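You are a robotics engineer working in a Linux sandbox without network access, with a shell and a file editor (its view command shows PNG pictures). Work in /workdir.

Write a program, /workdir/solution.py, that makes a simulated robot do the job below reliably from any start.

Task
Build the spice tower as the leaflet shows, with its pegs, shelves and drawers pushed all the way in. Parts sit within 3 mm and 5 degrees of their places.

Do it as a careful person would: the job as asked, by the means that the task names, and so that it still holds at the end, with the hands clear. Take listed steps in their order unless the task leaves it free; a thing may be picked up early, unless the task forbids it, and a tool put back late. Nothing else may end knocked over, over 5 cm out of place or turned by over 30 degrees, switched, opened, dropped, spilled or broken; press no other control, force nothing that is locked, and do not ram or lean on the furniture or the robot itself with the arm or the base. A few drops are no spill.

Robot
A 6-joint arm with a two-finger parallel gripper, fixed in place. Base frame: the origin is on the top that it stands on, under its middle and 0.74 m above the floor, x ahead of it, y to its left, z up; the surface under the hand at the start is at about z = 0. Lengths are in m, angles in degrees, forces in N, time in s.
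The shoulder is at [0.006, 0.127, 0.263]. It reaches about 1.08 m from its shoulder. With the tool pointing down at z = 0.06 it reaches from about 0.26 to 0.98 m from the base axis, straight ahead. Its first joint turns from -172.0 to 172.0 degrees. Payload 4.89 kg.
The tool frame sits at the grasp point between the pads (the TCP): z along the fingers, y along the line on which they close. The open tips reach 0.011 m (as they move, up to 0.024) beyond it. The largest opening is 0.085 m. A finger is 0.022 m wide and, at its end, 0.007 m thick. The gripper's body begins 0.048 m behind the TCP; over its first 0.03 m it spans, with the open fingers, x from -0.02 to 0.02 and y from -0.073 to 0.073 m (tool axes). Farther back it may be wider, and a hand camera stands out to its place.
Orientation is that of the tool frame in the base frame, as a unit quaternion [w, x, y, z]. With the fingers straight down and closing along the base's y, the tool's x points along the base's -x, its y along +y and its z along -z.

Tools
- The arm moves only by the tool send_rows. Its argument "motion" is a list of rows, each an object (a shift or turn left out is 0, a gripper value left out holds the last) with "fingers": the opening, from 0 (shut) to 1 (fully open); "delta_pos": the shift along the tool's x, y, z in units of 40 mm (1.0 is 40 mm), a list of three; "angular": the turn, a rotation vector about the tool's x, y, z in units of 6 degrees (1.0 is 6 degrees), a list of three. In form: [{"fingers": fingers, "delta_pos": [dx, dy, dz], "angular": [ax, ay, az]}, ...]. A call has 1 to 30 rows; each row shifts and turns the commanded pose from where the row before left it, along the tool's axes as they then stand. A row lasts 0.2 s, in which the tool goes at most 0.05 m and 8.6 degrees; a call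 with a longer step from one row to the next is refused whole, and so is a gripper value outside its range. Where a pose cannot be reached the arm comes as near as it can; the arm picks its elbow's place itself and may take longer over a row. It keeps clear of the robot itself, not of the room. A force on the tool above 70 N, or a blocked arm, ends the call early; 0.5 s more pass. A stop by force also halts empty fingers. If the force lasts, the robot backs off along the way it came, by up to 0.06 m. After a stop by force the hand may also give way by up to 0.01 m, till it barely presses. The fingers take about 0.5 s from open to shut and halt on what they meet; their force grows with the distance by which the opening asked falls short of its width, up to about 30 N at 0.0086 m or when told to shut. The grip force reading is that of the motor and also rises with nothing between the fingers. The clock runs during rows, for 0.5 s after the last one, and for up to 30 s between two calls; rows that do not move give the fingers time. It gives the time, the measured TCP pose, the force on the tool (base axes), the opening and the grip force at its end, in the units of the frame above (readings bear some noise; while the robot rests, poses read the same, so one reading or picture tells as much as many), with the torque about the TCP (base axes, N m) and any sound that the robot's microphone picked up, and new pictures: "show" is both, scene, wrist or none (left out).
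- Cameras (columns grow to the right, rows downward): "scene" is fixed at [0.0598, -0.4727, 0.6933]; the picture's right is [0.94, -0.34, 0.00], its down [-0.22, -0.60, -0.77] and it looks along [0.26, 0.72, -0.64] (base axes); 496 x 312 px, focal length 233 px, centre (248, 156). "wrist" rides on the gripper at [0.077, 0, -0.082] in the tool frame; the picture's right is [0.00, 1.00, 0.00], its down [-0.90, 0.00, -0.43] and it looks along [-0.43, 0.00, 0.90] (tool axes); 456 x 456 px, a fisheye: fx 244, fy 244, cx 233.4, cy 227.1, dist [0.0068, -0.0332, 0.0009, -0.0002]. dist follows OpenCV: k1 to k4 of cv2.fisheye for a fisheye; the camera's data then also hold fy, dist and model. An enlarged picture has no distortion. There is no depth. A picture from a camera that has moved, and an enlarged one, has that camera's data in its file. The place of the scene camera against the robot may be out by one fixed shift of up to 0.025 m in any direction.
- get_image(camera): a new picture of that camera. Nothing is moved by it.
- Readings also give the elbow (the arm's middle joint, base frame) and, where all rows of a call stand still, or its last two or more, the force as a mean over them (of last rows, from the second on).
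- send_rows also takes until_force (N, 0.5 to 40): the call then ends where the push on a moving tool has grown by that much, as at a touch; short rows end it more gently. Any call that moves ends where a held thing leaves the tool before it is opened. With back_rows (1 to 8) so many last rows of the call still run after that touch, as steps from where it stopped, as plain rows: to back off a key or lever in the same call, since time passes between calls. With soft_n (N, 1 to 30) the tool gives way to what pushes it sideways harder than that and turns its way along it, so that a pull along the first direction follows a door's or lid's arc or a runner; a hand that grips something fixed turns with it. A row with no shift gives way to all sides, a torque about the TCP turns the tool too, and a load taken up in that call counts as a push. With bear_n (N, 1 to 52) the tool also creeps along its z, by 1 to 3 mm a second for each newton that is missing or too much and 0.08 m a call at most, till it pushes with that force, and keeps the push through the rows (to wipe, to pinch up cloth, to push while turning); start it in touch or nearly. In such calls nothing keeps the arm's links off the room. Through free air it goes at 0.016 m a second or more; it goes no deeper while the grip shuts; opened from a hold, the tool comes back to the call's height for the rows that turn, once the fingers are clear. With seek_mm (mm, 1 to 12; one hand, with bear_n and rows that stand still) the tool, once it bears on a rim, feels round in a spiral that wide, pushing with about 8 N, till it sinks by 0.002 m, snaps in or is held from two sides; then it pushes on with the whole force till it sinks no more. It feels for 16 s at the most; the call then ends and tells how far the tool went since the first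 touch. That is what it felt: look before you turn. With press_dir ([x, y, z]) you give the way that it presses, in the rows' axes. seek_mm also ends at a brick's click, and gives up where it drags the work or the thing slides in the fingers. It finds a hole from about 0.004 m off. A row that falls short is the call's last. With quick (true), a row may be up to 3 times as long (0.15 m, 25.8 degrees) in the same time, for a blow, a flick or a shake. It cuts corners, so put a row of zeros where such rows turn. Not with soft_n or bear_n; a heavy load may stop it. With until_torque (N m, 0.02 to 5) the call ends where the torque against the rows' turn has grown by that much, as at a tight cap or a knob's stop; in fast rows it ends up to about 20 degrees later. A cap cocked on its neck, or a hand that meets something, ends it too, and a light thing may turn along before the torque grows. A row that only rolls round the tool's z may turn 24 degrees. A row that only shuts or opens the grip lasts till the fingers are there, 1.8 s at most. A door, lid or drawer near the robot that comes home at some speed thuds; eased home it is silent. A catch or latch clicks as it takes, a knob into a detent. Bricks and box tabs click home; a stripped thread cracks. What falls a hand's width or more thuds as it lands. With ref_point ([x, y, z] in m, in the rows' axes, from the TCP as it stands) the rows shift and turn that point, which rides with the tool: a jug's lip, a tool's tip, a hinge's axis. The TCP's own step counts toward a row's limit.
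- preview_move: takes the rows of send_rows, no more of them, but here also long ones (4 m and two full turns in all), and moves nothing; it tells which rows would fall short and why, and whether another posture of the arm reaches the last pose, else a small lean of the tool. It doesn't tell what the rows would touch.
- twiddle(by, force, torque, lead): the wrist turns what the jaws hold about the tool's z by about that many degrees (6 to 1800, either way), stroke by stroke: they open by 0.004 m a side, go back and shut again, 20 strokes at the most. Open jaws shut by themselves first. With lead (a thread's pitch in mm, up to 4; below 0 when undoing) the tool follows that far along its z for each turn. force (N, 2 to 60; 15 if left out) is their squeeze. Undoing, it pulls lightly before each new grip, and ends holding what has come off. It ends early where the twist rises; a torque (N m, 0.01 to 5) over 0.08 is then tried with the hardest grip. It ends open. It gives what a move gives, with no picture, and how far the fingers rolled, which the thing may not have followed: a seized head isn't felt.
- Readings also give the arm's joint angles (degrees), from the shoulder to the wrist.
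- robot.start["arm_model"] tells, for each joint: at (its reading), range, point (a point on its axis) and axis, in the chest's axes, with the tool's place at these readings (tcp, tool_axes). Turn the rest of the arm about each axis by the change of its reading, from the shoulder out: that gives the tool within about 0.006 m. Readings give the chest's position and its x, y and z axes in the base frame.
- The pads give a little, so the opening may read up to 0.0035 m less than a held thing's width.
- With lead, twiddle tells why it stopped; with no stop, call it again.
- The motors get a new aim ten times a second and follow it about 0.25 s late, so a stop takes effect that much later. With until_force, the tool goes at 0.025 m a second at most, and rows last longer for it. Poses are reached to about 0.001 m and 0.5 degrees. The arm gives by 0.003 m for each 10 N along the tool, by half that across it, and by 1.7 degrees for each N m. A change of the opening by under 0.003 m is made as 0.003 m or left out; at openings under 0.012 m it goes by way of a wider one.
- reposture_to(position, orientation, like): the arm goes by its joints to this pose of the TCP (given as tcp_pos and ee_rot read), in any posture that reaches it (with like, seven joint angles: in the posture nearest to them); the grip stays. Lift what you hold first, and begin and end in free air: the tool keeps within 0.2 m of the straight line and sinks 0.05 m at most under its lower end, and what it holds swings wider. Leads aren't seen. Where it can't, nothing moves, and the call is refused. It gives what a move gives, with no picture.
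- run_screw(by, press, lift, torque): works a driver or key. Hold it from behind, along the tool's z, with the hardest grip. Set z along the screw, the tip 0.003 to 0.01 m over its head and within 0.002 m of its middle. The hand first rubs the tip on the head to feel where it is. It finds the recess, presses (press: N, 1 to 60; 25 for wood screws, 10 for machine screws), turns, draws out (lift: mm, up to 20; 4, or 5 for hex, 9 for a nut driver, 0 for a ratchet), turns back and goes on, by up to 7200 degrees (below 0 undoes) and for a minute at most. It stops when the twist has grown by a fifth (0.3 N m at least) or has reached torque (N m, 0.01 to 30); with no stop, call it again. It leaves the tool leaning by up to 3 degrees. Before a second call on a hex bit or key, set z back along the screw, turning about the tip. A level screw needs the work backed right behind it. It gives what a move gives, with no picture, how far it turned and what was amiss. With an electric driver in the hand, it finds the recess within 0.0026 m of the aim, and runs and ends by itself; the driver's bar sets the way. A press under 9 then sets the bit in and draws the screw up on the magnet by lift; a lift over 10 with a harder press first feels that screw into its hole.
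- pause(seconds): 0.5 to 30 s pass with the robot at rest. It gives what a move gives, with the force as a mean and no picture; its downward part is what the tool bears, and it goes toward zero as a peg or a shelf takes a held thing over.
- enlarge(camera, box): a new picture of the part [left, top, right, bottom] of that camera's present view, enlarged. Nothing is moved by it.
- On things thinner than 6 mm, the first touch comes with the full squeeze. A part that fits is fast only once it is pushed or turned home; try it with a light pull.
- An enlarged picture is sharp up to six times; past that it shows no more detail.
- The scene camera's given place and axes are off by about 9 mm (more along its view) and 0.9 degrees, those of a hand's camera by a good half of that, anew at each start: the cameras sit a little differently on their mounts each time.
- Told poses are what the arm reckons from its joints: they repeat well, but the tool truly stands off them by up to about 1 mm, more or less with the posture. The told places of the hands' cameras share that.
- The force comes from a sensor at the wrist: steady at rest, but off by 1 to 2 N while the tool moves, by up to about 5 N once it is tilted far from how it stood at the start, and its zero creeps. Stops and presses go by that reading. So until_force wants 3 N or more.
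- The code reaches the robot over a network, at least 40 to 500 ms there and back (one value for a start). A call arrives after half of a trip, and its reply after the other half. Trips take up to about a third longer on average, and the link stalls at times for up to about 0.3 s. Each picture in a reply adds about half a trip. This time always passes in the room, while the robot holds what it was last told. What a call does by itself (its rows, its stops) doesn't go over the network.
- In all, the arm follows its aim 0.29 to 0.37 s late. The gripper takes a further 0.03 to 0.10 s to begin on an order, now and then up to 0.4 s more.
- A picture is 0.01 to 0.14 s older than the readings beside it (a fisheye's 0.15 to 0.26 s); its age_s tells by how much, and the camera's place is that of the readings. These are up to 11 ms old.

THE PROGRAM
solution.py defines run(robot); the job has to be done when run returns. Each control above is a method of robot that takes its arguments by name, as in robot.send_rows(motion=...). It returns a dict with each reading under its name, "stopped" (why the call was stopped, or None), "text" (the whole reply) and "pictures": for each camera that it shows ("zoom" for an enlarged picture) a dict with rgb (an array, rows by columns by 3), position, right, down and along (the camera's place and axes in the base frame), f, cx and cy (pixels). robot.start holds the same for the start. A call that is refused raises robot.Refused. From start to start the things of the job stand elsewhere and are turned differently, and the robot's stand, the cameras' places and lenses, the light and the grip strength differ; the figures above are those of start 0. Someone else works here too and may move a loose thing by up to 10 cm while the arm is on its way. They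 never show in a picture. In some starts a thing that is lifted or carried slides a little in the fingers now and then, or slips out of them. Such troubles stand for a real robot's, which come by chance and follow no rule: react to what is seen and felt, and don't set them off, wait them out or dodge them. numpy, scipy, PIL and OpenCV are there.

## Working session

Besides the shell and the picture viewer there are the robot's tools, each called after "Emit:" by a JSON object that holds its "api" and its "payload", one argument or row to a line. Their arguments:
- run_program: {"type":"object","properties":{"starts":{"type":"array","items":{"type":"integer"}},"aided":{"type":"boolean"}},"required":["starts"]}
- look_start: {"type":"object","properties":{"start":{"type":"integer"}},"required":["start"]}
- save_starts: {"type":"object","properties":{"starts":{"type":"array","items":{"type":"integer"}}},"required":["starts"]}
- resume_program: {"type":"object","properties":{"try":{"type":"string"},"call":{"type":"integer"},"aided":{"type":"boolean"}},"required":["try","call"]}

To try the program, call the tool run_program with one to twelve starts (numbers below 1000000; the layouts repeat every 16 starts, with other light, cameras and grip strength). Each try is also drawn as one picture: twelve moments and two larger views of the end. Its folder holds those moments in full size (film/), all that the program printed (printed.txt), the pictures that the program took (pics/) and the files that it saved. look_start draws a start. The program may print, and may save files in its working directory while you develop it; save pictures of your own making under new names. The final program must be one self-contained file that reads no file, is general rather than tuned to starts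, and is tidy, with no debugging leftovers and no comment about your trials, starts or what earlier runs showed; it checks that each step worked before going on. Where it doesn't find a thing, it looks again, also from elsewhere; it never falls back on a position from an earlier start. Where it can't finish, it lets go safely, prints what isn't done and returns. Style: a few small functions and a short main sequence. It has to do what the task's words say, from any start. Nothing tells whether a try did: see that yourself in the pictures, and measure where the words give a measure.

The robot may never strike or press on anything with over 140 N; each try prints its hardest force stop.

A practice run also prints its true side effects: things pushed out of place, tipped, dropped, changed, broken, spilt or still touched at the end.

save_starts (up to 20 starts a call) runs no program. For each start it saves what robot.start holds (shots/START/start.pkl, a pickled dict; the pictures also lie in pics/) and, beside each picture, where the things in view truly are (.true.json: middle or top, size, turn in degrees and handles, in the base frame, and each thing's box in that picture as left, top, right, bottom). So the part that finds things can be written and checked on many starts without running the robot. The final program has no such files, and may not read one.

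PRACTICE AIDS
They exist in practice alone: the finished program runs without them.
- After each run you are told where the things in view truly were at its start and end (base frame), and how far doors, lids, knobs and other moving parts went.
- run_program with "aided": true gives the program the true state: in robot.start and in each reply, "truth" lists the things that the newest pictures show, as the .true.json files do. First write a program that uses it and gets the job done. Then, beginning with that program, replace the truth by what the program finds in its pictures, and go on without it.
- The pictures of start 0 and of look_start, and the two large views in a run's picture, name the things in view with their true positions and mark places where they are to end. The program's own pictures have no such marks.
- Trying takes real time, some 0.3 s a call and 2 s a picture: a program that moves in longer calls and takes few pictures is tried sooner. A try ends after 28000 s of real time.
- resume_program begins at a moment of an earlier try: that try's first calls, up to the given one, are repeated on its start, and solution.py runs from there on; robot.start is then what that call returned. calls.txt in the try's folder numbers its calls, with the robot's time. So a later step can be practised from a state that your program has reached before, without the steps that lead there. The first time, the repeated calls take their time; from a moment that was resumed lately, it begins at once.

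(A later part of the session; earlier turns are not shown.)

View /workdir/view/a.png

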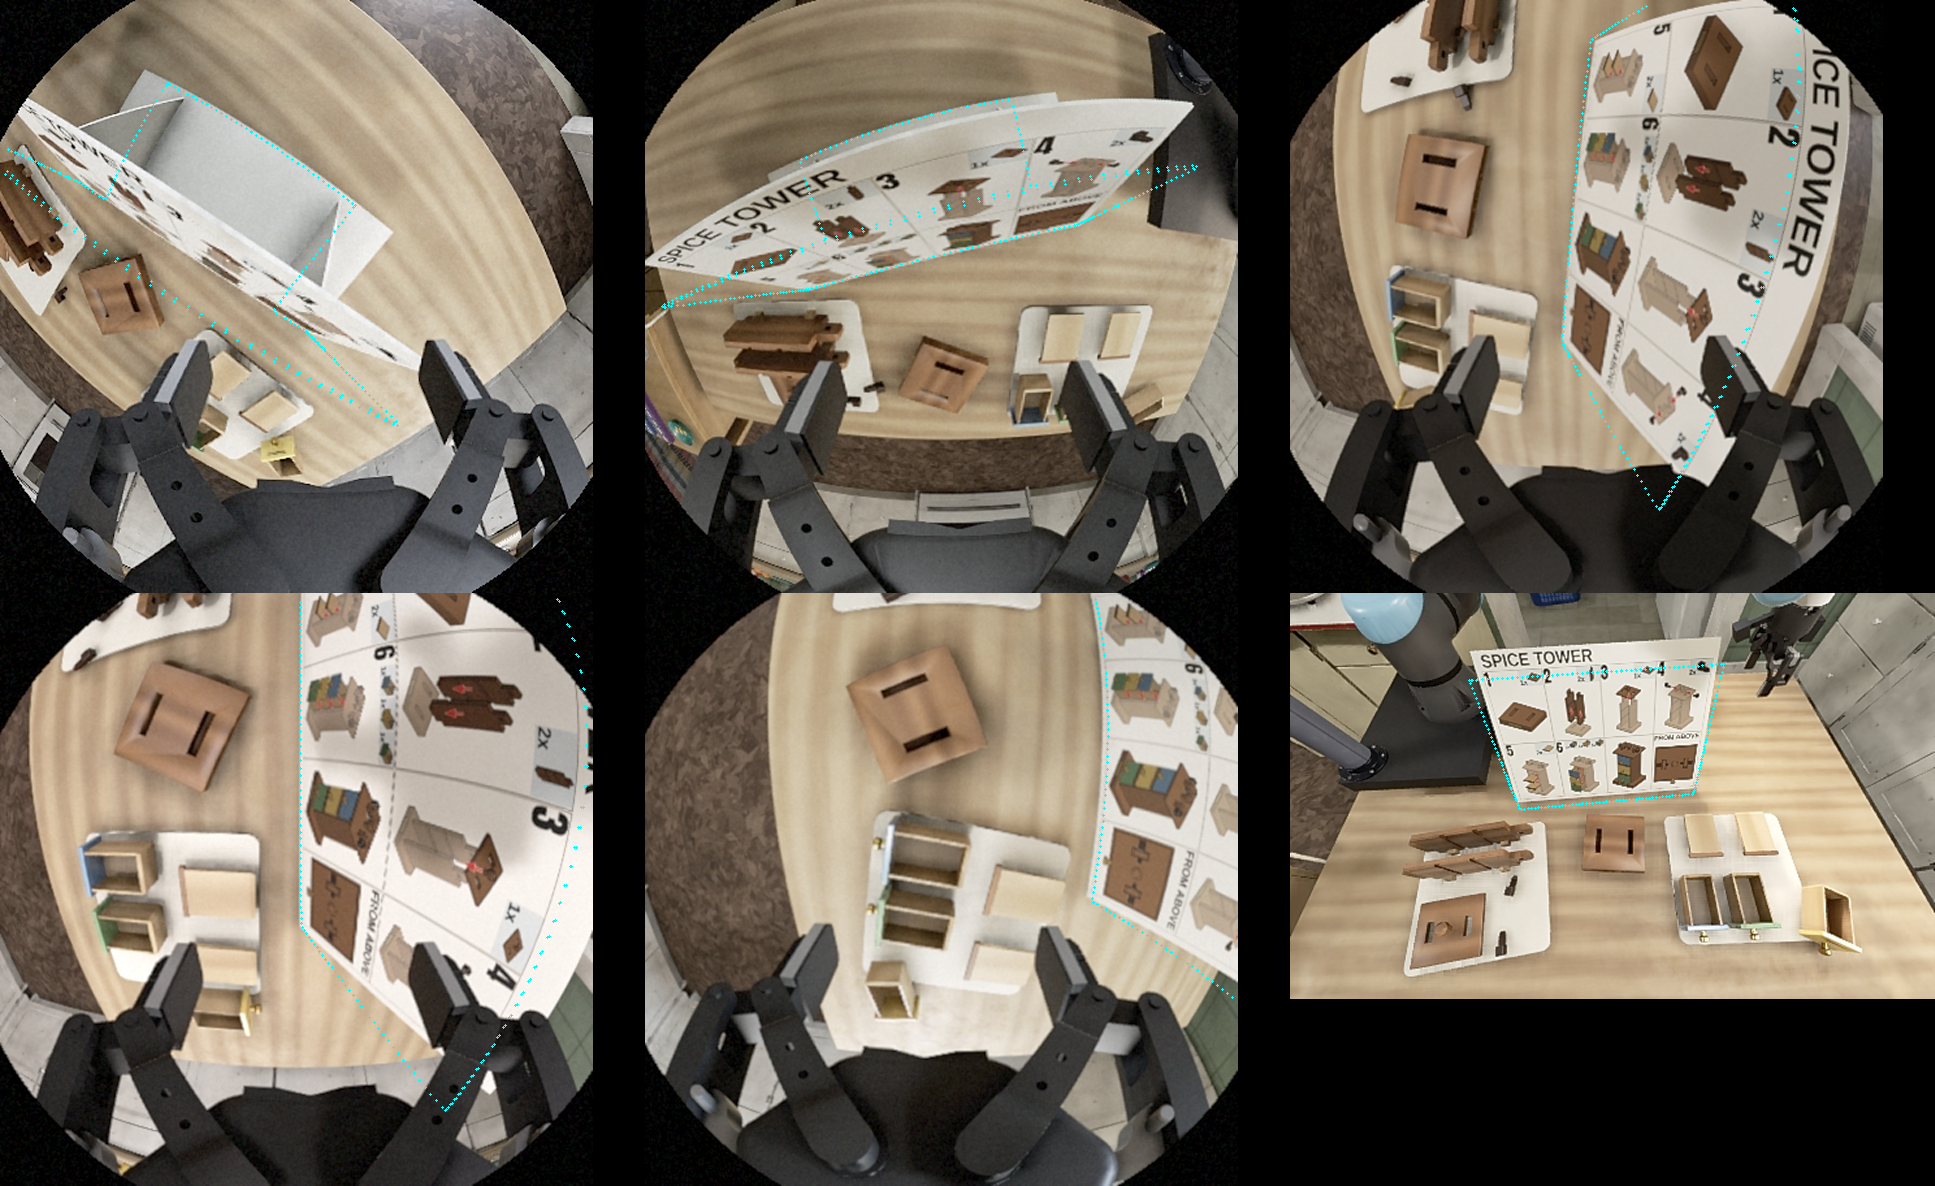

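View /workdir/view/b.png

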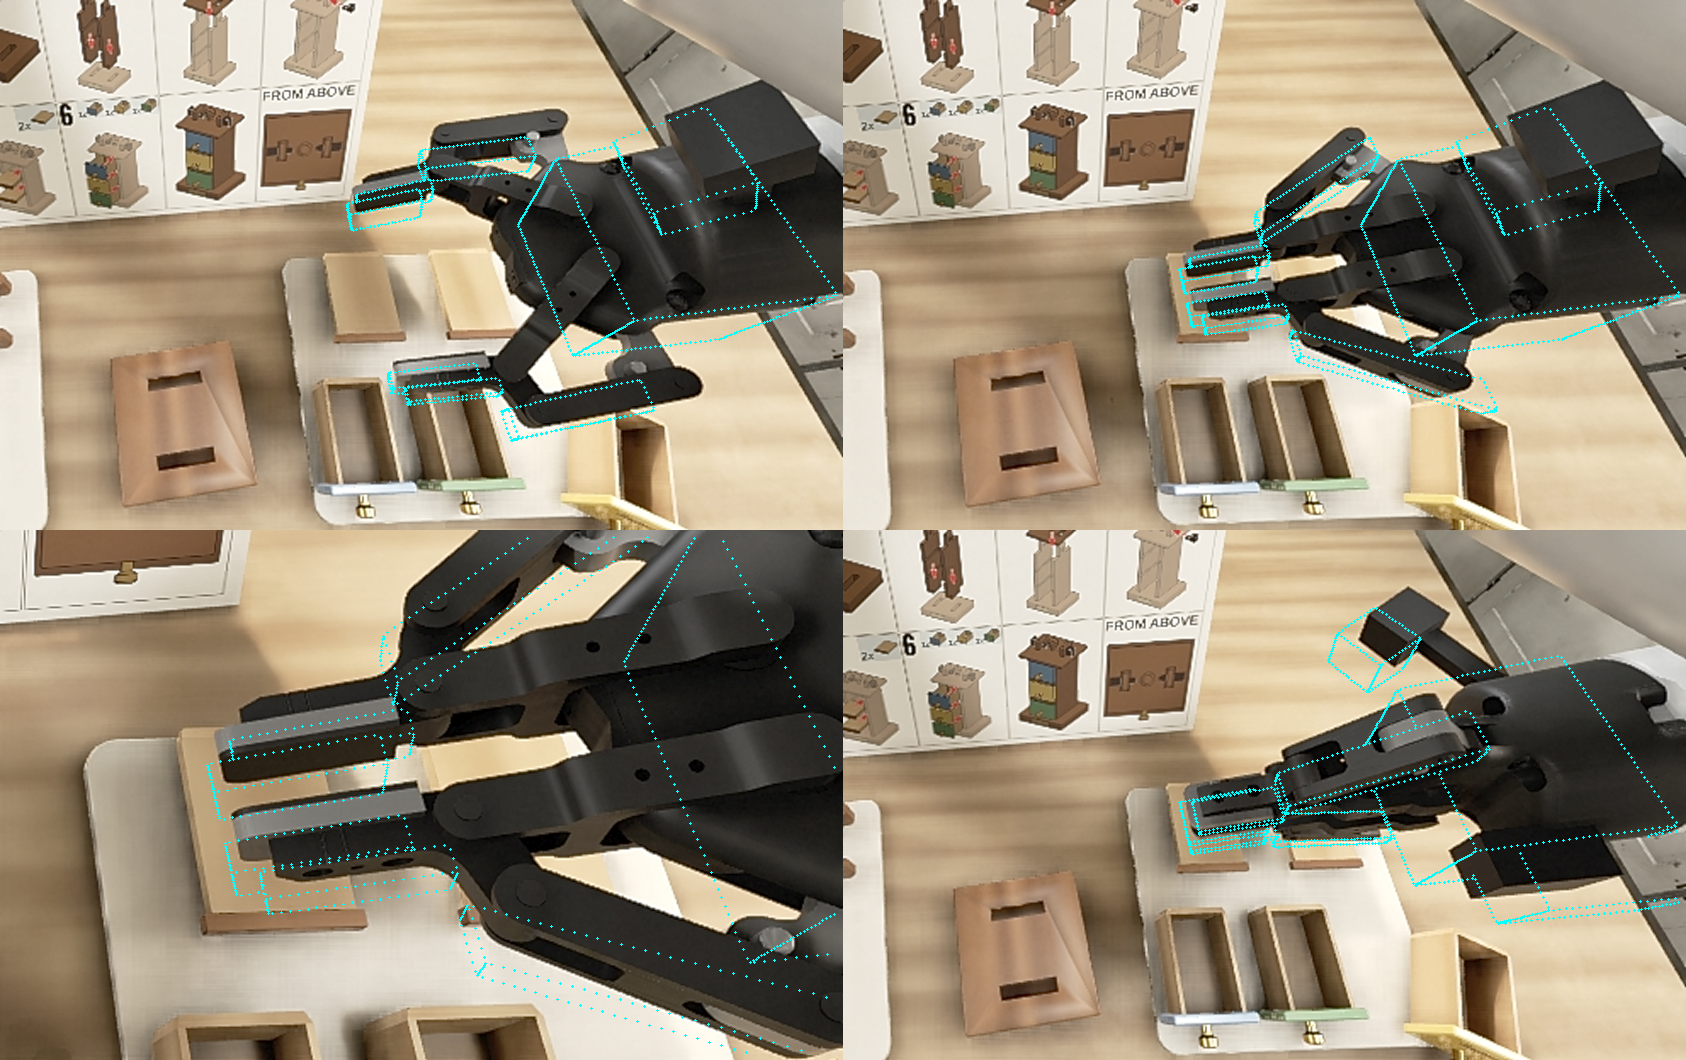

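```bash
cd /workdir && ls -la . dev view runs | head -120
```

```text
.:
total 48
drwxr-xr-x  8 agent agent  4096 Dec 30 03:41 .
drwxr-xr-x 22 root  root   4096 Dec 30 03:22 ..
drwxr-xr-x  2 agent agent  4096 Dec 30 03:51 dev
drwxr-xr-x  2 agent agent  4096 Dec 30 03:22 pics
drwxr-xr-x  9 agent agent  4096 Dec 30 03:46 runs
drwxr-xr-x 18 agent agent  4096 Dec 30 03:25 shots
-rw-r--r--  1 agent agent 11410 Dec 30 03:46 solution.py
drwxr-xr-x  3 agent agent  4096 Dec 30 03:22 start0
drwxr-xr-x  2 agent agent  4096 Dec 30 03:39 view

dev:
total 68
drwxr-xr-x 2 agent agent 4096 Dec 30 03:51 .
drwxr-xr-x 8 agent agent 4096 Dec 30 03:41 ..
-rw-r--r-- 1 agent agent  256 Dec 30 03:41 E5.npy
-rw-r--r-- 1 agent agent 4335 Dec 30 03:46 arm0.py
-rw-r--r-- 1 agent agent 4119 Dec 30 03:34 base0.py
-rw-r--r-- 1 agent agent 1665 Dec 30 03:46 e1.py
-rw-r--r-- 1 agent agent 5410 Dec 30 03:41 geo.py
-rw-r--r-- 1 agent agent  667 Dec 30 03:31 leaf.py
-rw-r--r-- 1 agent agent  521 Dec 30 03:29 m.py
-rw-r--r-- 1 agent agent  630 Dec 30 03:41 meas2.py
-rw-r--r-- 1 agent agent 5612 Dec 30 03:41 measure.py
-rw-r--r-- 1 agent agent 1233 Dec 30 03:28 mont.py
-rw-r--r-- 1 agent agent 1248 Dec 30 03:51 t1.py

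runs:
total 36
drwxr-xr-x 9 agent agent 4096 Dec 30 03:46 .
drwxr-xr-x 8 agent agent 4096 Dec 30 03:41 ..
drwxr-xr-x 3 agent agent 4096 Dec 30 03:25 002_start1
drwxr-xr-x 4 agent agent 4096 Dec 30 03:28 003_start5
drwxr-xr-x 4 agent agent 4096 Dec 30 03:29 004_start5
drwxr-xr-x 4 agent agent 4096 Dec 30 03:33 005_start5
drwxr-xr-x 4 agent agent 4096 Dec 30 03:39 006_start5
drwxr-xr-x 4 agent agent 4096 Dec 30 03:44 007_start5
drwxr-xr-x 4 agent agent 4096 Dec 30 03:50 008_start5

view:
total 16228
drwxr-xr-x 2 agent agent    4096 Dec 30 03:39 .
drwxr-xr-x 8 agent agent    4096 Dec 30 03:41 ..
-rw-r--r-- 1 agent agent 3195920 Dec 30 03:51 a.png
-rw-r--r-- 1 agent agent 4088996 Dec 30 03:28 all_scene.png
-rw-r--r-- 1 agent agent 4712881 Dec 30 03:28 all_wrist.png
-rw-r--r-- 1 agent agent 2346139 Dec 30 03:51 b.png
-rw-r--r-- 1 agent agent 2253810 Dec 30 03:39 c.png
```

```bash
cd /workdir && cat dev/geo.py && cat dev/arm0.py
```

```text
import itertools
import cv2
import numpy as np
from numpy.linalg import inv, norm
from scipy.spatial import ConvexHull
from scipy.spatial.transform import Rotation
np.set_printoptions(precision=2,suppress=True,linewidth=170)

def shift(x=0.0, y=0.0, z=0.0):
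    pose = np.eye(4); pose[:3, 3] = x, y, z
    return pose
def step(vector):
    pose = shift(*vector[:3])
    pose[:3, :3] = cv2.Rodrigues(np.radians(np.array(vector[3:], float)))[0]
    return pose
def turn(x=0.0, y=0.0, z=0.0):
    return step([0, 0, 0, x, y, z])
def between(a, b):
    d = inv(a) @ b
    return np.r_[d[:3, 3], Rotation.from_matrix(d[:3, :3]).as_rotvec(degrees=True)]
def apply(pose, points):
    return np.asarray(points, float) @ pose[:3, :3].T + pose[:3, 3]
def box(*spans):
    return np.array(list(itertools.product(*[s if isinstance(s,(tuple,list)) else (-s, s) for s in spans])), float)
def hull(*parts): return np.vstack(parts)
def drum(r, z, n=16, r2=None):
    a = np.arange(n)*2*np.pi/n
    return np.vstack([np.c_[q*np.cos(a), q*np.sin(a), np.full(n,h)] for q,h in zip((r, r2 or r), z)])

class Shape:
    def __init__(self, pieces, spacing=3.0):
        self.pieces = pieces
        self.planes = [np.unique(ConvexHull(p).equations.round(6), axis=0) for p in pieces]
        ids=[]
        off=np.cumsum([0]+[len(p) for p in pieces]); self.V=np.vstack(pieces)
        for k,p in enumerate(pieces):
            h = ConvexHull(p)
            for i,(tri,nb) in enumerate(zip(h.simplices,h.neighbors)):
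                for m,j in enumerate(nb):
                    if j>i and h.equations[i,:3]@h.equations[j,:3]<0.9999:
                        a,b=np.delete(tri,m); n=max(1,int(round(norm(p[a]-p[b])/spacing)))
                        ids+=[(off[k]+a,off[k]+b,(t+.5)/n) for t in range(n)]
        ids=np.array(ids); a,b,t=ids[:,0].astype(int),ids[:,1].astype(int),ids[:,2:]
        P=self.V[a]*(1-t)+self.V[b]*t; D=self.V[b]-self.V[a]; D/=norm(D,axis=1)[:,None]
        u=np.cross(D,[0.27,0.53,0.8]); u/=norm(u,axis=1)[:,None]; v=np.cross(D,u)
        ang=np.arange(36)*np.pi/18+.01
        ring=P[:,None]+0.1*(np.cos(ang)[:,None]*u[:,None]+np.sin(ang)[:,None]*v[:,None])
        fill=np.any([(ring@q[:,:3].T+q[:,3]<1e-4).all(-1) for q in self.planes],axis=0).mean(1)
        keep=(abs(fill-.5)>.07)&(fill<.95)
        _,first=np.unique(P.round(1),axis=0,return_index=True); keep&=np.isin(np.arange(len(P)),first)
        self.a,self.b,self.t=a[keep],b[keep],t[keep]
        self.points,self.ways=P[keep],D[keep]
    def hides(self, points, eye, margin=0.1):
        hidden=np.zeros(len(points),bool)
        for q in self.planes:
            a=points@q[:,:3].T+q[:,3]+margin; d=(eye-points)@q[:,:3].T
            t=-a/np.where(abs(d)<1e-9,1e-9,d)
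            hidden|=np.where(d<0,t,0).max(1).clip(0)<np.where(d>=0,t,1).min(1).clip(max=1)
        return hidden

class Pic:
    def __init__(self, d, mount=np.eye(4)):
        self.rgb=d['rgb']; self.f=d['f']; self.c=np.array([d['cx'],d['cy']]); self.dist=d.get('dist')
        C=shift(*(1000*np.array(d['position'])))
        C[:3,:3]=Rotation.from_matrix(np.c_[d['right'],d['down'],d['along']]).as_matrix()
        self.told=C; self.pose=C@mount
        self.img=cv2.GaussianBlur(self.rgb.astype(np.float32),(0,0),0.7)
    def pixel(self, points, pose=None):
        p=apply(inv(self.pose if pose is None else pose),points)
        if self.dist is None: return self.c+self.f*p[...,:2]/np.maximum(p[...,2:],1e-3)
        r=norm(p[...,:2],axis=-1,keepdims=True)+1e-9; th=np.arctan2(r,p[...,2:])
        return self.c+self.f*p[...,:2]/r*th*np.polyval([*self.dist[::-1],1],th*th)
    def sample(self, uv, img=None):
        uv=(uv-0.5).astype(np.float32)
        return cv2.remap(self.img if img is None else img,uv[...,0],uv[...,1],cv2.INTER_LINEAR,borderMode=cv2.BORDER_REPLICATE)
    def inside(self, uv, m=4):
        return ((uv>m)&(uv<np.array(self.rgb.shape[1::-1])-m)).all(-1)

def match(pic, uv, n, reach):
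    k=np.arange(-int(reach)-2,int(reach)+3); tang=n[:,::-1]*[1,-1]
    prof=sum(pic.sample(uv[:,None]+k[:,None]*n[:,None]+s*tang[:,None]) for s in (-2,0,2))/3
    g=norm(prof[:,2:]-prof[:,:-2],axis=-1); k=k[2:-2]
    mid=g[:,1:-1]; peak=(mid>=g[:,2:])&(mid>=g[:,:-2])
    rel=mid/(prof[:,2:-2].mean(-1)+25)
    sc=peak*rel/(rel+0.15)*np.exp(-.5*(k/(reach*.6))**2)
    j=sc.argmax(1); i=np.arange(len(uv)); a,b,c=g[i,j],g[i,j+1],g[i,j+2]
    return k[j]+(0.5*(a-c)/np.minimum(a-2*b+c,-1e-6)).clip(-.5,.5), (rel[i,j]**2/(rel[i,j]**2+0.06**2))*(sc[i,j]>0)

def edges(pic, shape, pose):
    P=apply(pose,shape.points); uv=pic.pixel(P)
    t=pic.pixel(apply(pose,shape.points+shape.ways))-uv
    ok=pic.inside(uv)&~shape.hides(shape.points,apply(inv(pose),pic.pose[:3,3]))
    t/=norm(t,axis=1)[:,None]+1e-9
    return np.flatnonzero(ok),uv[ok],(t[:,::-1]*[1,-1])[ok]

def overlay(pic, items, sc=2):
    im=cv2.resize(pic.rgb,None,fx=sc,fy=sc,interpolation=cv2.INTER_CUBIC)
    im=(255*(im/255)**0.7).astype(np.uint8)
    for shape,pose in items:
        i,uv,n=edges(pic,shape,pose)
        for p in uv: cv2.circle(im,tuple((p*sc).astype(int)),1,(0,255,255),-1)
    return im
def tile(ims,cols,path):
    h=max(i.shape[0] for i in ims); w=max(i.shape[1] for i in ims)
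    M=np.zeros((h*((len(ims)+cols-1)//cols),w*cols,3),np.uint8)
    for k,i in enumerate(ims): M[k//cols*h:k//cols*h+i.shape[0],k%cols*w:k%cols*w+i.shape[1]]=i
    cv2.imwrite(path,M[...,::-1])
import pickle, time
DOWN=turn(y=180)
B=np.array([60,0,263.]); UP,FORE,OFF,LINK,TOOL=425,392,134,100,242
LIM=np.array([[-170,170],[-95,112],[2,164],[-66,273],[-170,170],[-175,175]])
def ik(T):
    z=T[:3,2]; W=T[:3,3]-TOOL*z-B
    rho=np.hypot(*W[:2]); q1=np.arctan2(W[1],W[0])-np.arcsin(OFF/rho)
    er=np.array([np.cos(q1),np.sin(q1),0]); et=np.array([-er[1],er[0],0])
    n=np.cross(z,et); n/=norm(n)
    P=W-LINK*n; r,h=P@er,P[2]
    c=(r*r+h*h-UP**2-FORE**2)/(2*UP*FORE)
    if c>1: return None
    q3=np.arccos(c); q2=np.arctan2(r,h)-np.arctan2(FORE*np.sin(q3),UP+FORE*c)
    q4=q2+q3-np.arctan2(-n[2],n@er)
    q6=np.arctan2(T[:3,0]@np.cross(n,z),-T[:3,0]@n)
    return np.degrees([q1,q2,q3,q4,np.arccos(z@et),q6])
def fk(q):
    return shift(*B)@turn(z=q[0])@turn(y=q[1])@shift(z=UP)@turn(y=q[2])@shift(z=FORE)@turn(y=-q[3])@shift(LINK,OFF,0)@turn(x=90-q[4])@DOWN@shift(z=TOOL)@turn(z=q[5])
def pose_of(r):
    T=shift(*(1000*np.array(r['tcp_pos']))); T[:3,:3]=Rotation.from_quat(r['ee_rot'],scalar_first=True).as_matrix(); return T
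def ext(w): return 11+13*(np.sqrt(57**2-(w/2-5)**2)-42.9)/14.1
class Arm:
    def __init__(s,robot):
        s.robot=robot; s.r=robot.start; s.log=[]; s.aim=s.T
    @property
    def T(s): return pose_of(s.r)
    @property
    def F(s): return np.array(s.r['contact_force'])
    def rows(s,poses):
        return [{'delta_pos':list(d[:3]/40),'angular':list(d[3:]/6)} for d in (between(a,b) for a,b in zip([s.aim]+poses,poses))]
    def follow(s,poses,**kw):
        for i in range(0,len(poses),30):
            s.r=s.robot.send_rows(motion=s.rows(poses[i:i+30]),**kw); s.aim=poses[i:i+30][-1]
            if s.r['stopped']: print('  stopped:',s.r['stopped'][:60]); s.aim=s.T; break
        return s.r
    def line(s,G,v=25,w=5,**kw):
        d=between(s.aim,G); n=int(max(1,np.ceil(norm(d[:3])/v),np.ceil(norm(d[3:])/w)))
        return s.follow([s.aim@step(d*k/n) for k in range(1,n+1)],**kw)
    def joint(s,G,**kw):
        qa,qb=ik(s.aim),ik(G)
        if qb is None or (qb<LIM[:,0]).any() or (qb>LIM[:,1]).any(): raise Exception(f'unreach {qb}')
        for n in range(1,200):
            P=[fk(qa+(qb-qa)*k/n) for k in range(1,n+1)]
            R=s.rows(P)
            if max(norm(r['delta_pos']) for r in R)<0.9 and max(norm(r['angular']) for r in R)<1.3: break
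        return s.follow(P,**kw)
    def via(s,G,h=330):
        s.line(shift(z=max(0,h-s.aim[2,3]))@s.aim); s.joint(shift(z=max(0,h-G[2,3]))@G); s.line(G)
    def grip(s,w,n=1):
        s.r=s.robot.send_rows(motion=[{'fingers':min(1,w/85)}]*n)
    def wait(s,n=2): s.r=s.robot.send_rows(motion=[{'delta_pos':[0,0,0]}]*n)
    def rep(s,tag):
        r=s.r; print(tag,s.T[:3,3],'F',r['contact_force'],'M',r['ft_torque'],'w',r['grip_width'],r['grasp_force'],'err',between(s.aim,s.T).round(1),{k:r[k] for k in r if k not in KNOWN and not k.startswith('stopped')})
    def snap(s,tag,box=None,cam='wrist'):
        r=s.robot.get_image(camera=cam) if box is None else s.robot.enlarge(camera=cam,box=box)
        p=r['pictures'][cam if box is None else 'zoom']
        s.log.append(dict(tag=tag,pic=p,T=s.T,truth=r.get('truth'),w=s.r['grip_width'])); s.truth=r.get('truth'); return p
    def show(s,*names):
        for t in s.truth or []:
            if any(n in t['name'] for n in names): print('   ',t['name'],t['centre'],t['yaw'],t['tilt'],t['foot_top_z'])
    def scene(s,tag,p,size):
        pic=Pic(s.robot.start['pictures']['scene']); u,v=pic.pixel(np.array(p,float)); h=pic.f*size/2/(apply(inv(pic.pose),p)[2])
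        return s.snap(tag,[int(max(0,u-h*1.5)),int(max(0,v-h)),int(min(496,u+h*1.5)),int(min(312,v+h))],'scene')
    def save(s): pickle.dump(s.log,open('log.pkl','wb'))
KNOWN={'stopped','text','time','tcp_pos','ee_rot','contact_force','ft_torque','grip_width','grasp_force','joint angles','elbow','chest position','chest axes','pictures','truth','arm_model',"joints allow a turn about the tool's z of",'mean force'}
def cbox(half_angle,du=0,dv=0):
    h=244*half_angle; return [int(233+du-h),int(227+dv-h),int(233+du+h),int(227+dv+h)]

def hand(p,yaw,lean,depth=0): return shift(*p)@turn(z=yaw)@turn(y=lean)@DOWN@shift(z=-depth)
def push(a,G,n,tag,**kw):
    A=a.aim; d=between(A,G)
    for k in range(1,n+1):
        a.line(A@step(d*k/n),v=3); a.rep(f'{tag} {k}')
        if norm(a.F)>kw.get('limit',30): break
```

```bash
cd /workdir && cat dev/e1.py && cat dev/meas2.py && cat dev/measure.py && cat dev/t1.py
```

```text
def run(robot):
    a=Arm(robot)
    Bs=shift(414.3,-339.2,0)@turn(z=-5.3)
    G=Bs@hand((0,0,26-5.5),-90,0,ext(55))
    a.grip(57); a.via(shift(z=20)@G,250); a.line(G,v=4)
    a.grip(0); a.line(shift(z=10)@a.aim,v=10)
    B2=shift(410,-440,0)@turn(z=-85); G2=B2@inv(Bs)@G
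    a.joint(shift(z=10)@G2); a.line(G2,v=3); a.grip(57); a.line(shift(z=60)@a.aim); a.snap('l'); a.show('base')
    g=hand((0,-24,144),90,-45,5)
    for (x,y),slot in (((148.7,-375.3),shift(-33,0,26)),((142.7,-323.3),shift(33,0,26)@turn(z=180))):
        S=shift(x,y,51)@turn(z=6.5)@turn(y=90)@turn(z=-90)@shift(0,0,-91.5)
        a.grip(22); a.via(S@g@shift(z=-50),330); a.snap('sidepre'); a.line(S@g,v=8); a.rep('at'); a.grip(0); a.rep('grip')
        a.line(shift(z=120)@a.aim,v=15); a.wait(); a.rep('lifted'); a.snap('held'); a.show('side')
        G=B2@slot@g
        a.line(shift(z=100)@a.aim); a.joint(shift(z=120)@G); a.line(shift(z=25)@G); a.wait(); a.rep('pre'); a.snap('sideins'); a.snap('sideins',[140,30,326,260]); a.show('side','base')
        a.line(shift(z=18)@G,v=4); push(a,shift(z=-4)@G,7,'in'); a.snap('in'); a.show('side','base')
        a.line(G); a.grip(22); a.line(a.aim@shift(z=-60)); a.snap('after'); a.show('side','base')
    Tp=shift(110.6,-480.1,8)@turn(z=6.5); g=hand((0,0,14),180,0,ext(22))
    a.grip(45); a.via(shift(z=40)@Tp@g,330); a.line(Tp@g,v=8); a.grip(0); a.rep('grip')
    G=B2@shift(z=190)@g
    a.via(shift(z=45)@G,330); a.wait(); a.rep('pre'); a.snap('topins'); a.show('top','side')
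    a.line(shift(z=37)@G,v=4); push(a,shift(z=-5)@G,7,'in'); a.line(G); a.grip(45); a.line(shift(z=60)@G); a.snap('after'); a.show('side','base','top')
    a.save()
from measure import *
L=load('006_start5'); E=np.load('/workdir/dev/E5.npy'); ims=[]
for name in sys.argv[1:]:
    pics=[Pic(e['pic']) for e in L if e['tag'].startswith(name)]
    _,d,Ps=solve(name,pics,M[name][1],M[name][2],E,False,(),[3,3,2],ps=(1,1,1,.5,.5,1) if name=='side' else (1,1,.05,.01,.01,1))
    _,d,Ps=solve(name,pics,d,Ps,E,False,True,[3,3,2,2,1.5,1,1,.7,.7],ps=(.3,.3,.3,.5,.5,.5) if name=='side' else (.3,.3,.05,.01,.01,1),dsig=3)
    S=Shape(M[name][0](d),spacing=1 if name=='peg' else 2); ims+=[overlay(p,[(S,P) for P in Ps],1.1) for p in (pics if name=='side' else pics[:4])]
tile(ims,4,'/workdir/view/a.png')
import sys,pickle; sys.path.insert(0,'/workdir/dev')
from geo import *
def base(p):
    X,Y,H,s0,s1,sy=[p[k] for k in 'X Y H s0 s1 sy'.split()]
    return [box(X,(-Y,-sy),(.7,H)),box(X,(sy,Y),(.7,H)),box(s0,sy,(.7,H)),box((s1,X),sy,(.7,H)),box((-X,-s1),sy,(.7,H)),box(s1,sy,(.7,5))]
def top(p):
    X,Y,H,s0,s1,sy=[p[k] for k in 'X Y H s0 s1 sy'.split()]
    return [box(X,(-Y,-sy),(0,H)),box(X,(sy,Y),(0,H)),box(s0,sy,(0,H)),box((s1,X),sy,(0,H)),box((-X,-s1),sy,(0,H)),
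      drum(p['r0'],(H,p['k0'])),drum(p['r0'],(p['k0'],p['k1']),r2=p['r1']),drum(p['r1'],(p['k1'],p['k2'])),drum(p['r1'],(p['k2'],38),r2=p['r2'])]
def shelf(p):
    g=p.get
    return [box(g('X'),(-46,g('l')),g('h')),box(g('x'),(g('l'),g('c')),(g('z0'),g('z1'))),hull(box(g('x'),(g('c'),),(g('z0'),g('z1'))),box(g('x2'),(g('e'),),(g('z2'),g('z3'))))]
def drawer(p):
    g=p.get; x,xi,f,c,h,b=g('x'),g('xi'),g('f'),g('c'),g('h'),g('b')
    K=lambda *a,**k: apply(shift(0,0,g('kz'))@turn(x=-90),drum(*a,**k))
    return [box(g('X'),(g('f0'),f),(0,g('H'))),box((xi,x),(f,c),(b,h)),box((-x,-xi),(f,c),(b,h)),box(xi,(f,c),(b,4)),
       hull(box(x,(c,),(b,h)),box(g('x2'),(g('e'),),(g('z2'),g('z3')))),K(g('r0'),(g('k1'),g('f0'))),K(g('r1'),(-54,g('k1')))]
def peg(p):
    g=p.get
    return [box((g('h0'),g('h1')),g('w'),(0,g('H'))),box((g('h1'),g('c')),g('y'),(g('z0'),g('z1'))),hull(box((g('c'),),g('y'),(g('z0'),g('z1'))),box((19,),g('y2'),(g('z2'),g('z3'))))]
def side(p):
    g=p.get; W,L,t=43,g('L'),6; gx=g('gx'); a,b,w=g('g1'),g('g2'),g('gw')
    ty,hy,h0,h1,c=g('ty'),g('hy'),g('h0'),g('h1'),g('c')
    return [box((-t,gx),W,(0,L)),box((gx,t),W,(0,a-w)),box((gx,t),W,(a+w,b-w)),box((gx,t),W,(b+w,L)),
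      box(t,g('by'),(g('bc'),0)),hull(box(t,g('by'),(g('bc'),)),box(g('bx2'),g('by2'),(g('b'),))),
      box(t,ty,(L,h0)),box(t,(hy,ty),(h0,h1)),box(t,(-ty,-hy),(h0,h1)),box(t,ty,(h1,c)),hull(box(t,ty,(c,)),box(g('tx2'),g('ty2'),(g('e'),)))]
M={'base':(base,dict(X=62,Y=58,H=26,s0=27,s1=39.5,sy=25.5),[shift(415,-340,0)@turn(z=-5)]),
 'top':(top,dict(X=58,Y=52,H=8,s0=26.5,s1=39.5,sy=17,r0=6,r1=11,r2=7,k0=22,k1=26,k2=34),[shift(111,-481,8)@turn(z=6)]),
 'shelf':(shelf,dict(X=34,l=-40,h=4,x=30.5,c=42,z0=-3,z1=3,x2=29,e=46,z2=-1.5,z3=1.5),[shift(596,-336,24)@turn(z=-1)]),
 'drawer':(drawer,dict(X=34,f0=-37,f=-31,H=48,x=26.5,xi=23.5,c=50,h=46,b=0.1,x2=24.5,e=54,z2=2,z3=44,kz=16,r0=3.5,r1=7.5,k1=-47),[shift(560,-471,8)@turn(z=-1)]),
 'peg':(peg,dict(h0=-19,h1=-5,w=7,H=18,c=12,y=5,z0=0.1,z1=10,y2=3.3,z2=1.5,z3=7),[shift(207,-508,8)@turn(z=97)]),
 'side':(side,dict(L=164,gx=2,g1=53,g2=110,gw=4.5,ty=16,hy=5.5,h0=172,h1=183,c=193,tx2=4,ty2=13,e=199,by=25,bc=-14,bx2=4,by2=23,b=-18),
    [shift(x,y,51)@turn(z=6)@turn(y=90)@turn(z=-90)@shift(0,0,-90.5) for x,y in ((143,-324),(149,-376))])}
def load(*runs):
    out=[]
    for r in runs: out+=pickle.load(open(f'/workdir/runs/{r}/log.pkl','rb'))
    return out
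def solve(name,pics,dims,poses,E,freeE,freeD,reaches,vs=(0.6,0.1),ps=(3,3,.05,.01,.01,3),dsig=1.5):
    fn=M[name][0]; keys=list(dims); nD=len(keys); nV=len(pics); nP=len(poses)
    x=np.zeros(6+nD+6*nP+6*nV)
    sig=np.r_[np.array([5,5,5,.6,.6,.6])*(1 if freeE else 1e-4),[dsig if (freeD is True or k in freeD) else 1e-4 for k in keys],np.tile(ps,nP),np.tile([vs[0]]*3+[vs[1]]*3,nV)]
    def un(x):
        d={k:dims[k]+x[6+i] for i,k in enumerate(keys)}
        return E@step(x[:6]),d,[P@step(x[6+nD+6*i:][:6]) for i,P in enumerate(poses)],[step(x[6+nD+6*nP+6*i:][:6]) for i in range(nV)]
    for reach in reaches:
        e,d,Ps,Vs=un(x); S=Shape(fn(d),spacing=1 if name=='peg' else 2); obs=[]
        for j,(pic,V) in enumerate(zip(pics,Vs)):
            pic.pose=pic.told@e@V
            for k,P in enumerate(Ps):
                i,uv,n=edges(pic,S,P)
                for k2,P2 in enumerate(Ps):
                    if k2!=k and len(i):
                        ok=~S.hides(apply(inv(P2)@P,S.points[i]),apply(inv(P2),pic.pose[:3,3])); i,uv,n=i[ok],uv[ok],n[ok]
                if not len(i): continue
                scale=pic.f/norm(P[:3,3]-pic.pose[:3,3])
                off,w=match(pic,uv,n,max(2,reach*scale)); obs.append((j,k,i,uv+off[:,None]*n,n,w,scale))
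        def res(x):
            e,d,Ps,Vs=un(x); V=np.vstack(fn(d)); pts=V[S.a]*(1-S.t)+V[S.b]*S.t
            return np.concatenate([((pics[j].pixel(apply(Ps[k],pts[i]),pics[j].told@e@Vs[j])-uv)*n).sum(1)/s for j,k,i,uv,n,w,s in obs])
        r=res(x); J=np.array([(res(x+0.01*np.eye(len(x))[i])-r)/0.01 for i in range(len(x))]).T
        w0=np.concatenate([o[5] for o in obs]); dx=np.zeros(len(x))
        for it in range(5):
            w=w0/(1+((r+J@dx)/(reach*.3))**2)/(max(reach,1))**2
            H=J.T@(J*w[:,None])+np.diag(sig**-2.); dx=-np.linalg.solve(H,J.T@(w*r)+x/sig**2)
        x+=dx
    e,d,Ps,Vs=un(x); print(name,'median res',np.median(abs(r)).round(3),'E',between(np.eye(4),e)); sd=np.sqrt(np.diag(inv(H)))
    print(' '.join(f'{k}={v:.2f}({sd[6+i]:.1f})' for i,(k,v) in enumerate(d.items()))); print([between(a,b) for a,b in zip(poses,Ps)])
    for pic,V in zip(pics,Vs): pic.pose=pic.told@e@V
    print('views',np.array([between(np.eye(4),V) for V in Vs]).std(0))
    return e,d,Ps
if __name__=='__main__':
    L=load('005_start5','006_start5')
    pics=[Pic(e['pic']) for e in L if e['tag']=='base' and 'dist' not in e['pic']]
    E,d,Ps=solve('base',pics,M['base'][1],M['base'][2],np.eye(4),True,(),[8,8,6,5,4,3,2])
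    E,d,Ps=solve('base',pics,d,Ps,E,True,'X Y s0 s1 sy'.split(),[2,2,1.5,1,1,1])
    np.save('/workdir/dev/E5.npy',E)
    S=Shape(base(d)); tile([overlay(p,[(S,Ps[0])],1.3) for p in pics[4:]],3,'/workdir/view/a.png')
from measure import *
def leaf(p):
    g=p.get; T=shift(0,g('y0'),0)@turn(x=-g('a'))
    return [apply(T,box(g('X'),(0,2),(g('z0'),g('H')))),box(g('fx'),(g('y0')+3,g('fy')),(0,3))]
M['leaf']=(leaf,dict(y0=-96,a=22,X=210,z0=0,H=285,fx=150,fy=96),None)
ims=[]
for i,c,yaw in ((0,(478,220),54),(10,(134,-515),104),(2,(507,-184),-6),(13,(499,-134),0),(11,(383,-125),2),(5,(404,-126),2)):
    s=pickle.load(open(f'../shots/{i}/start.pkl','rb')); P=shift(*c,0)@turn(z=yaw)
    S=Shape(leaf(M['leaf'][1]),8)
    ims.append(overlay(Pic(s['pictures']['wrist' if i!=5 else 'scene']),[(S,P)],1.3))
tile(ims,3,'/workdir/view/a.png')
L=load('007_start5')
def handm(w):
    e=11+13*(np.sqrt(57**2-(w/2-5)**2)-42.9)/14.1; out=[]
    for s in (1,-1):
        f=lambda a,b:(s*a,s*b)
        out+=[box(11,f(w/2,w/2+7),(e-37.5,e)),box(8,f(w/2+7,w/2+13),(e-45,e-6)),hull(box(8,f(w/2+20,w/2+32),(e-45,)),box(8,f(56,68),(-85,)))]
    out+=[box(37.5,37.5,(-140,-80)),box((-60,-37),22,(-150,-100)),apply(shift(77,0,-82)@turn(y=-25.5),box(14,14,(-24,0)))]
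    return Shape(out,2)
ims=[]
for e in L:
    if e['tag']=='hand':
        p=Pic(e['pic']); ims.append(overlay(p,[(handm(e['w']*1000),shift(*map(float,sys.argv[1:4]))@e['T'])],1.7))
tile(ims,2,'/workdir/view/b.png')
```

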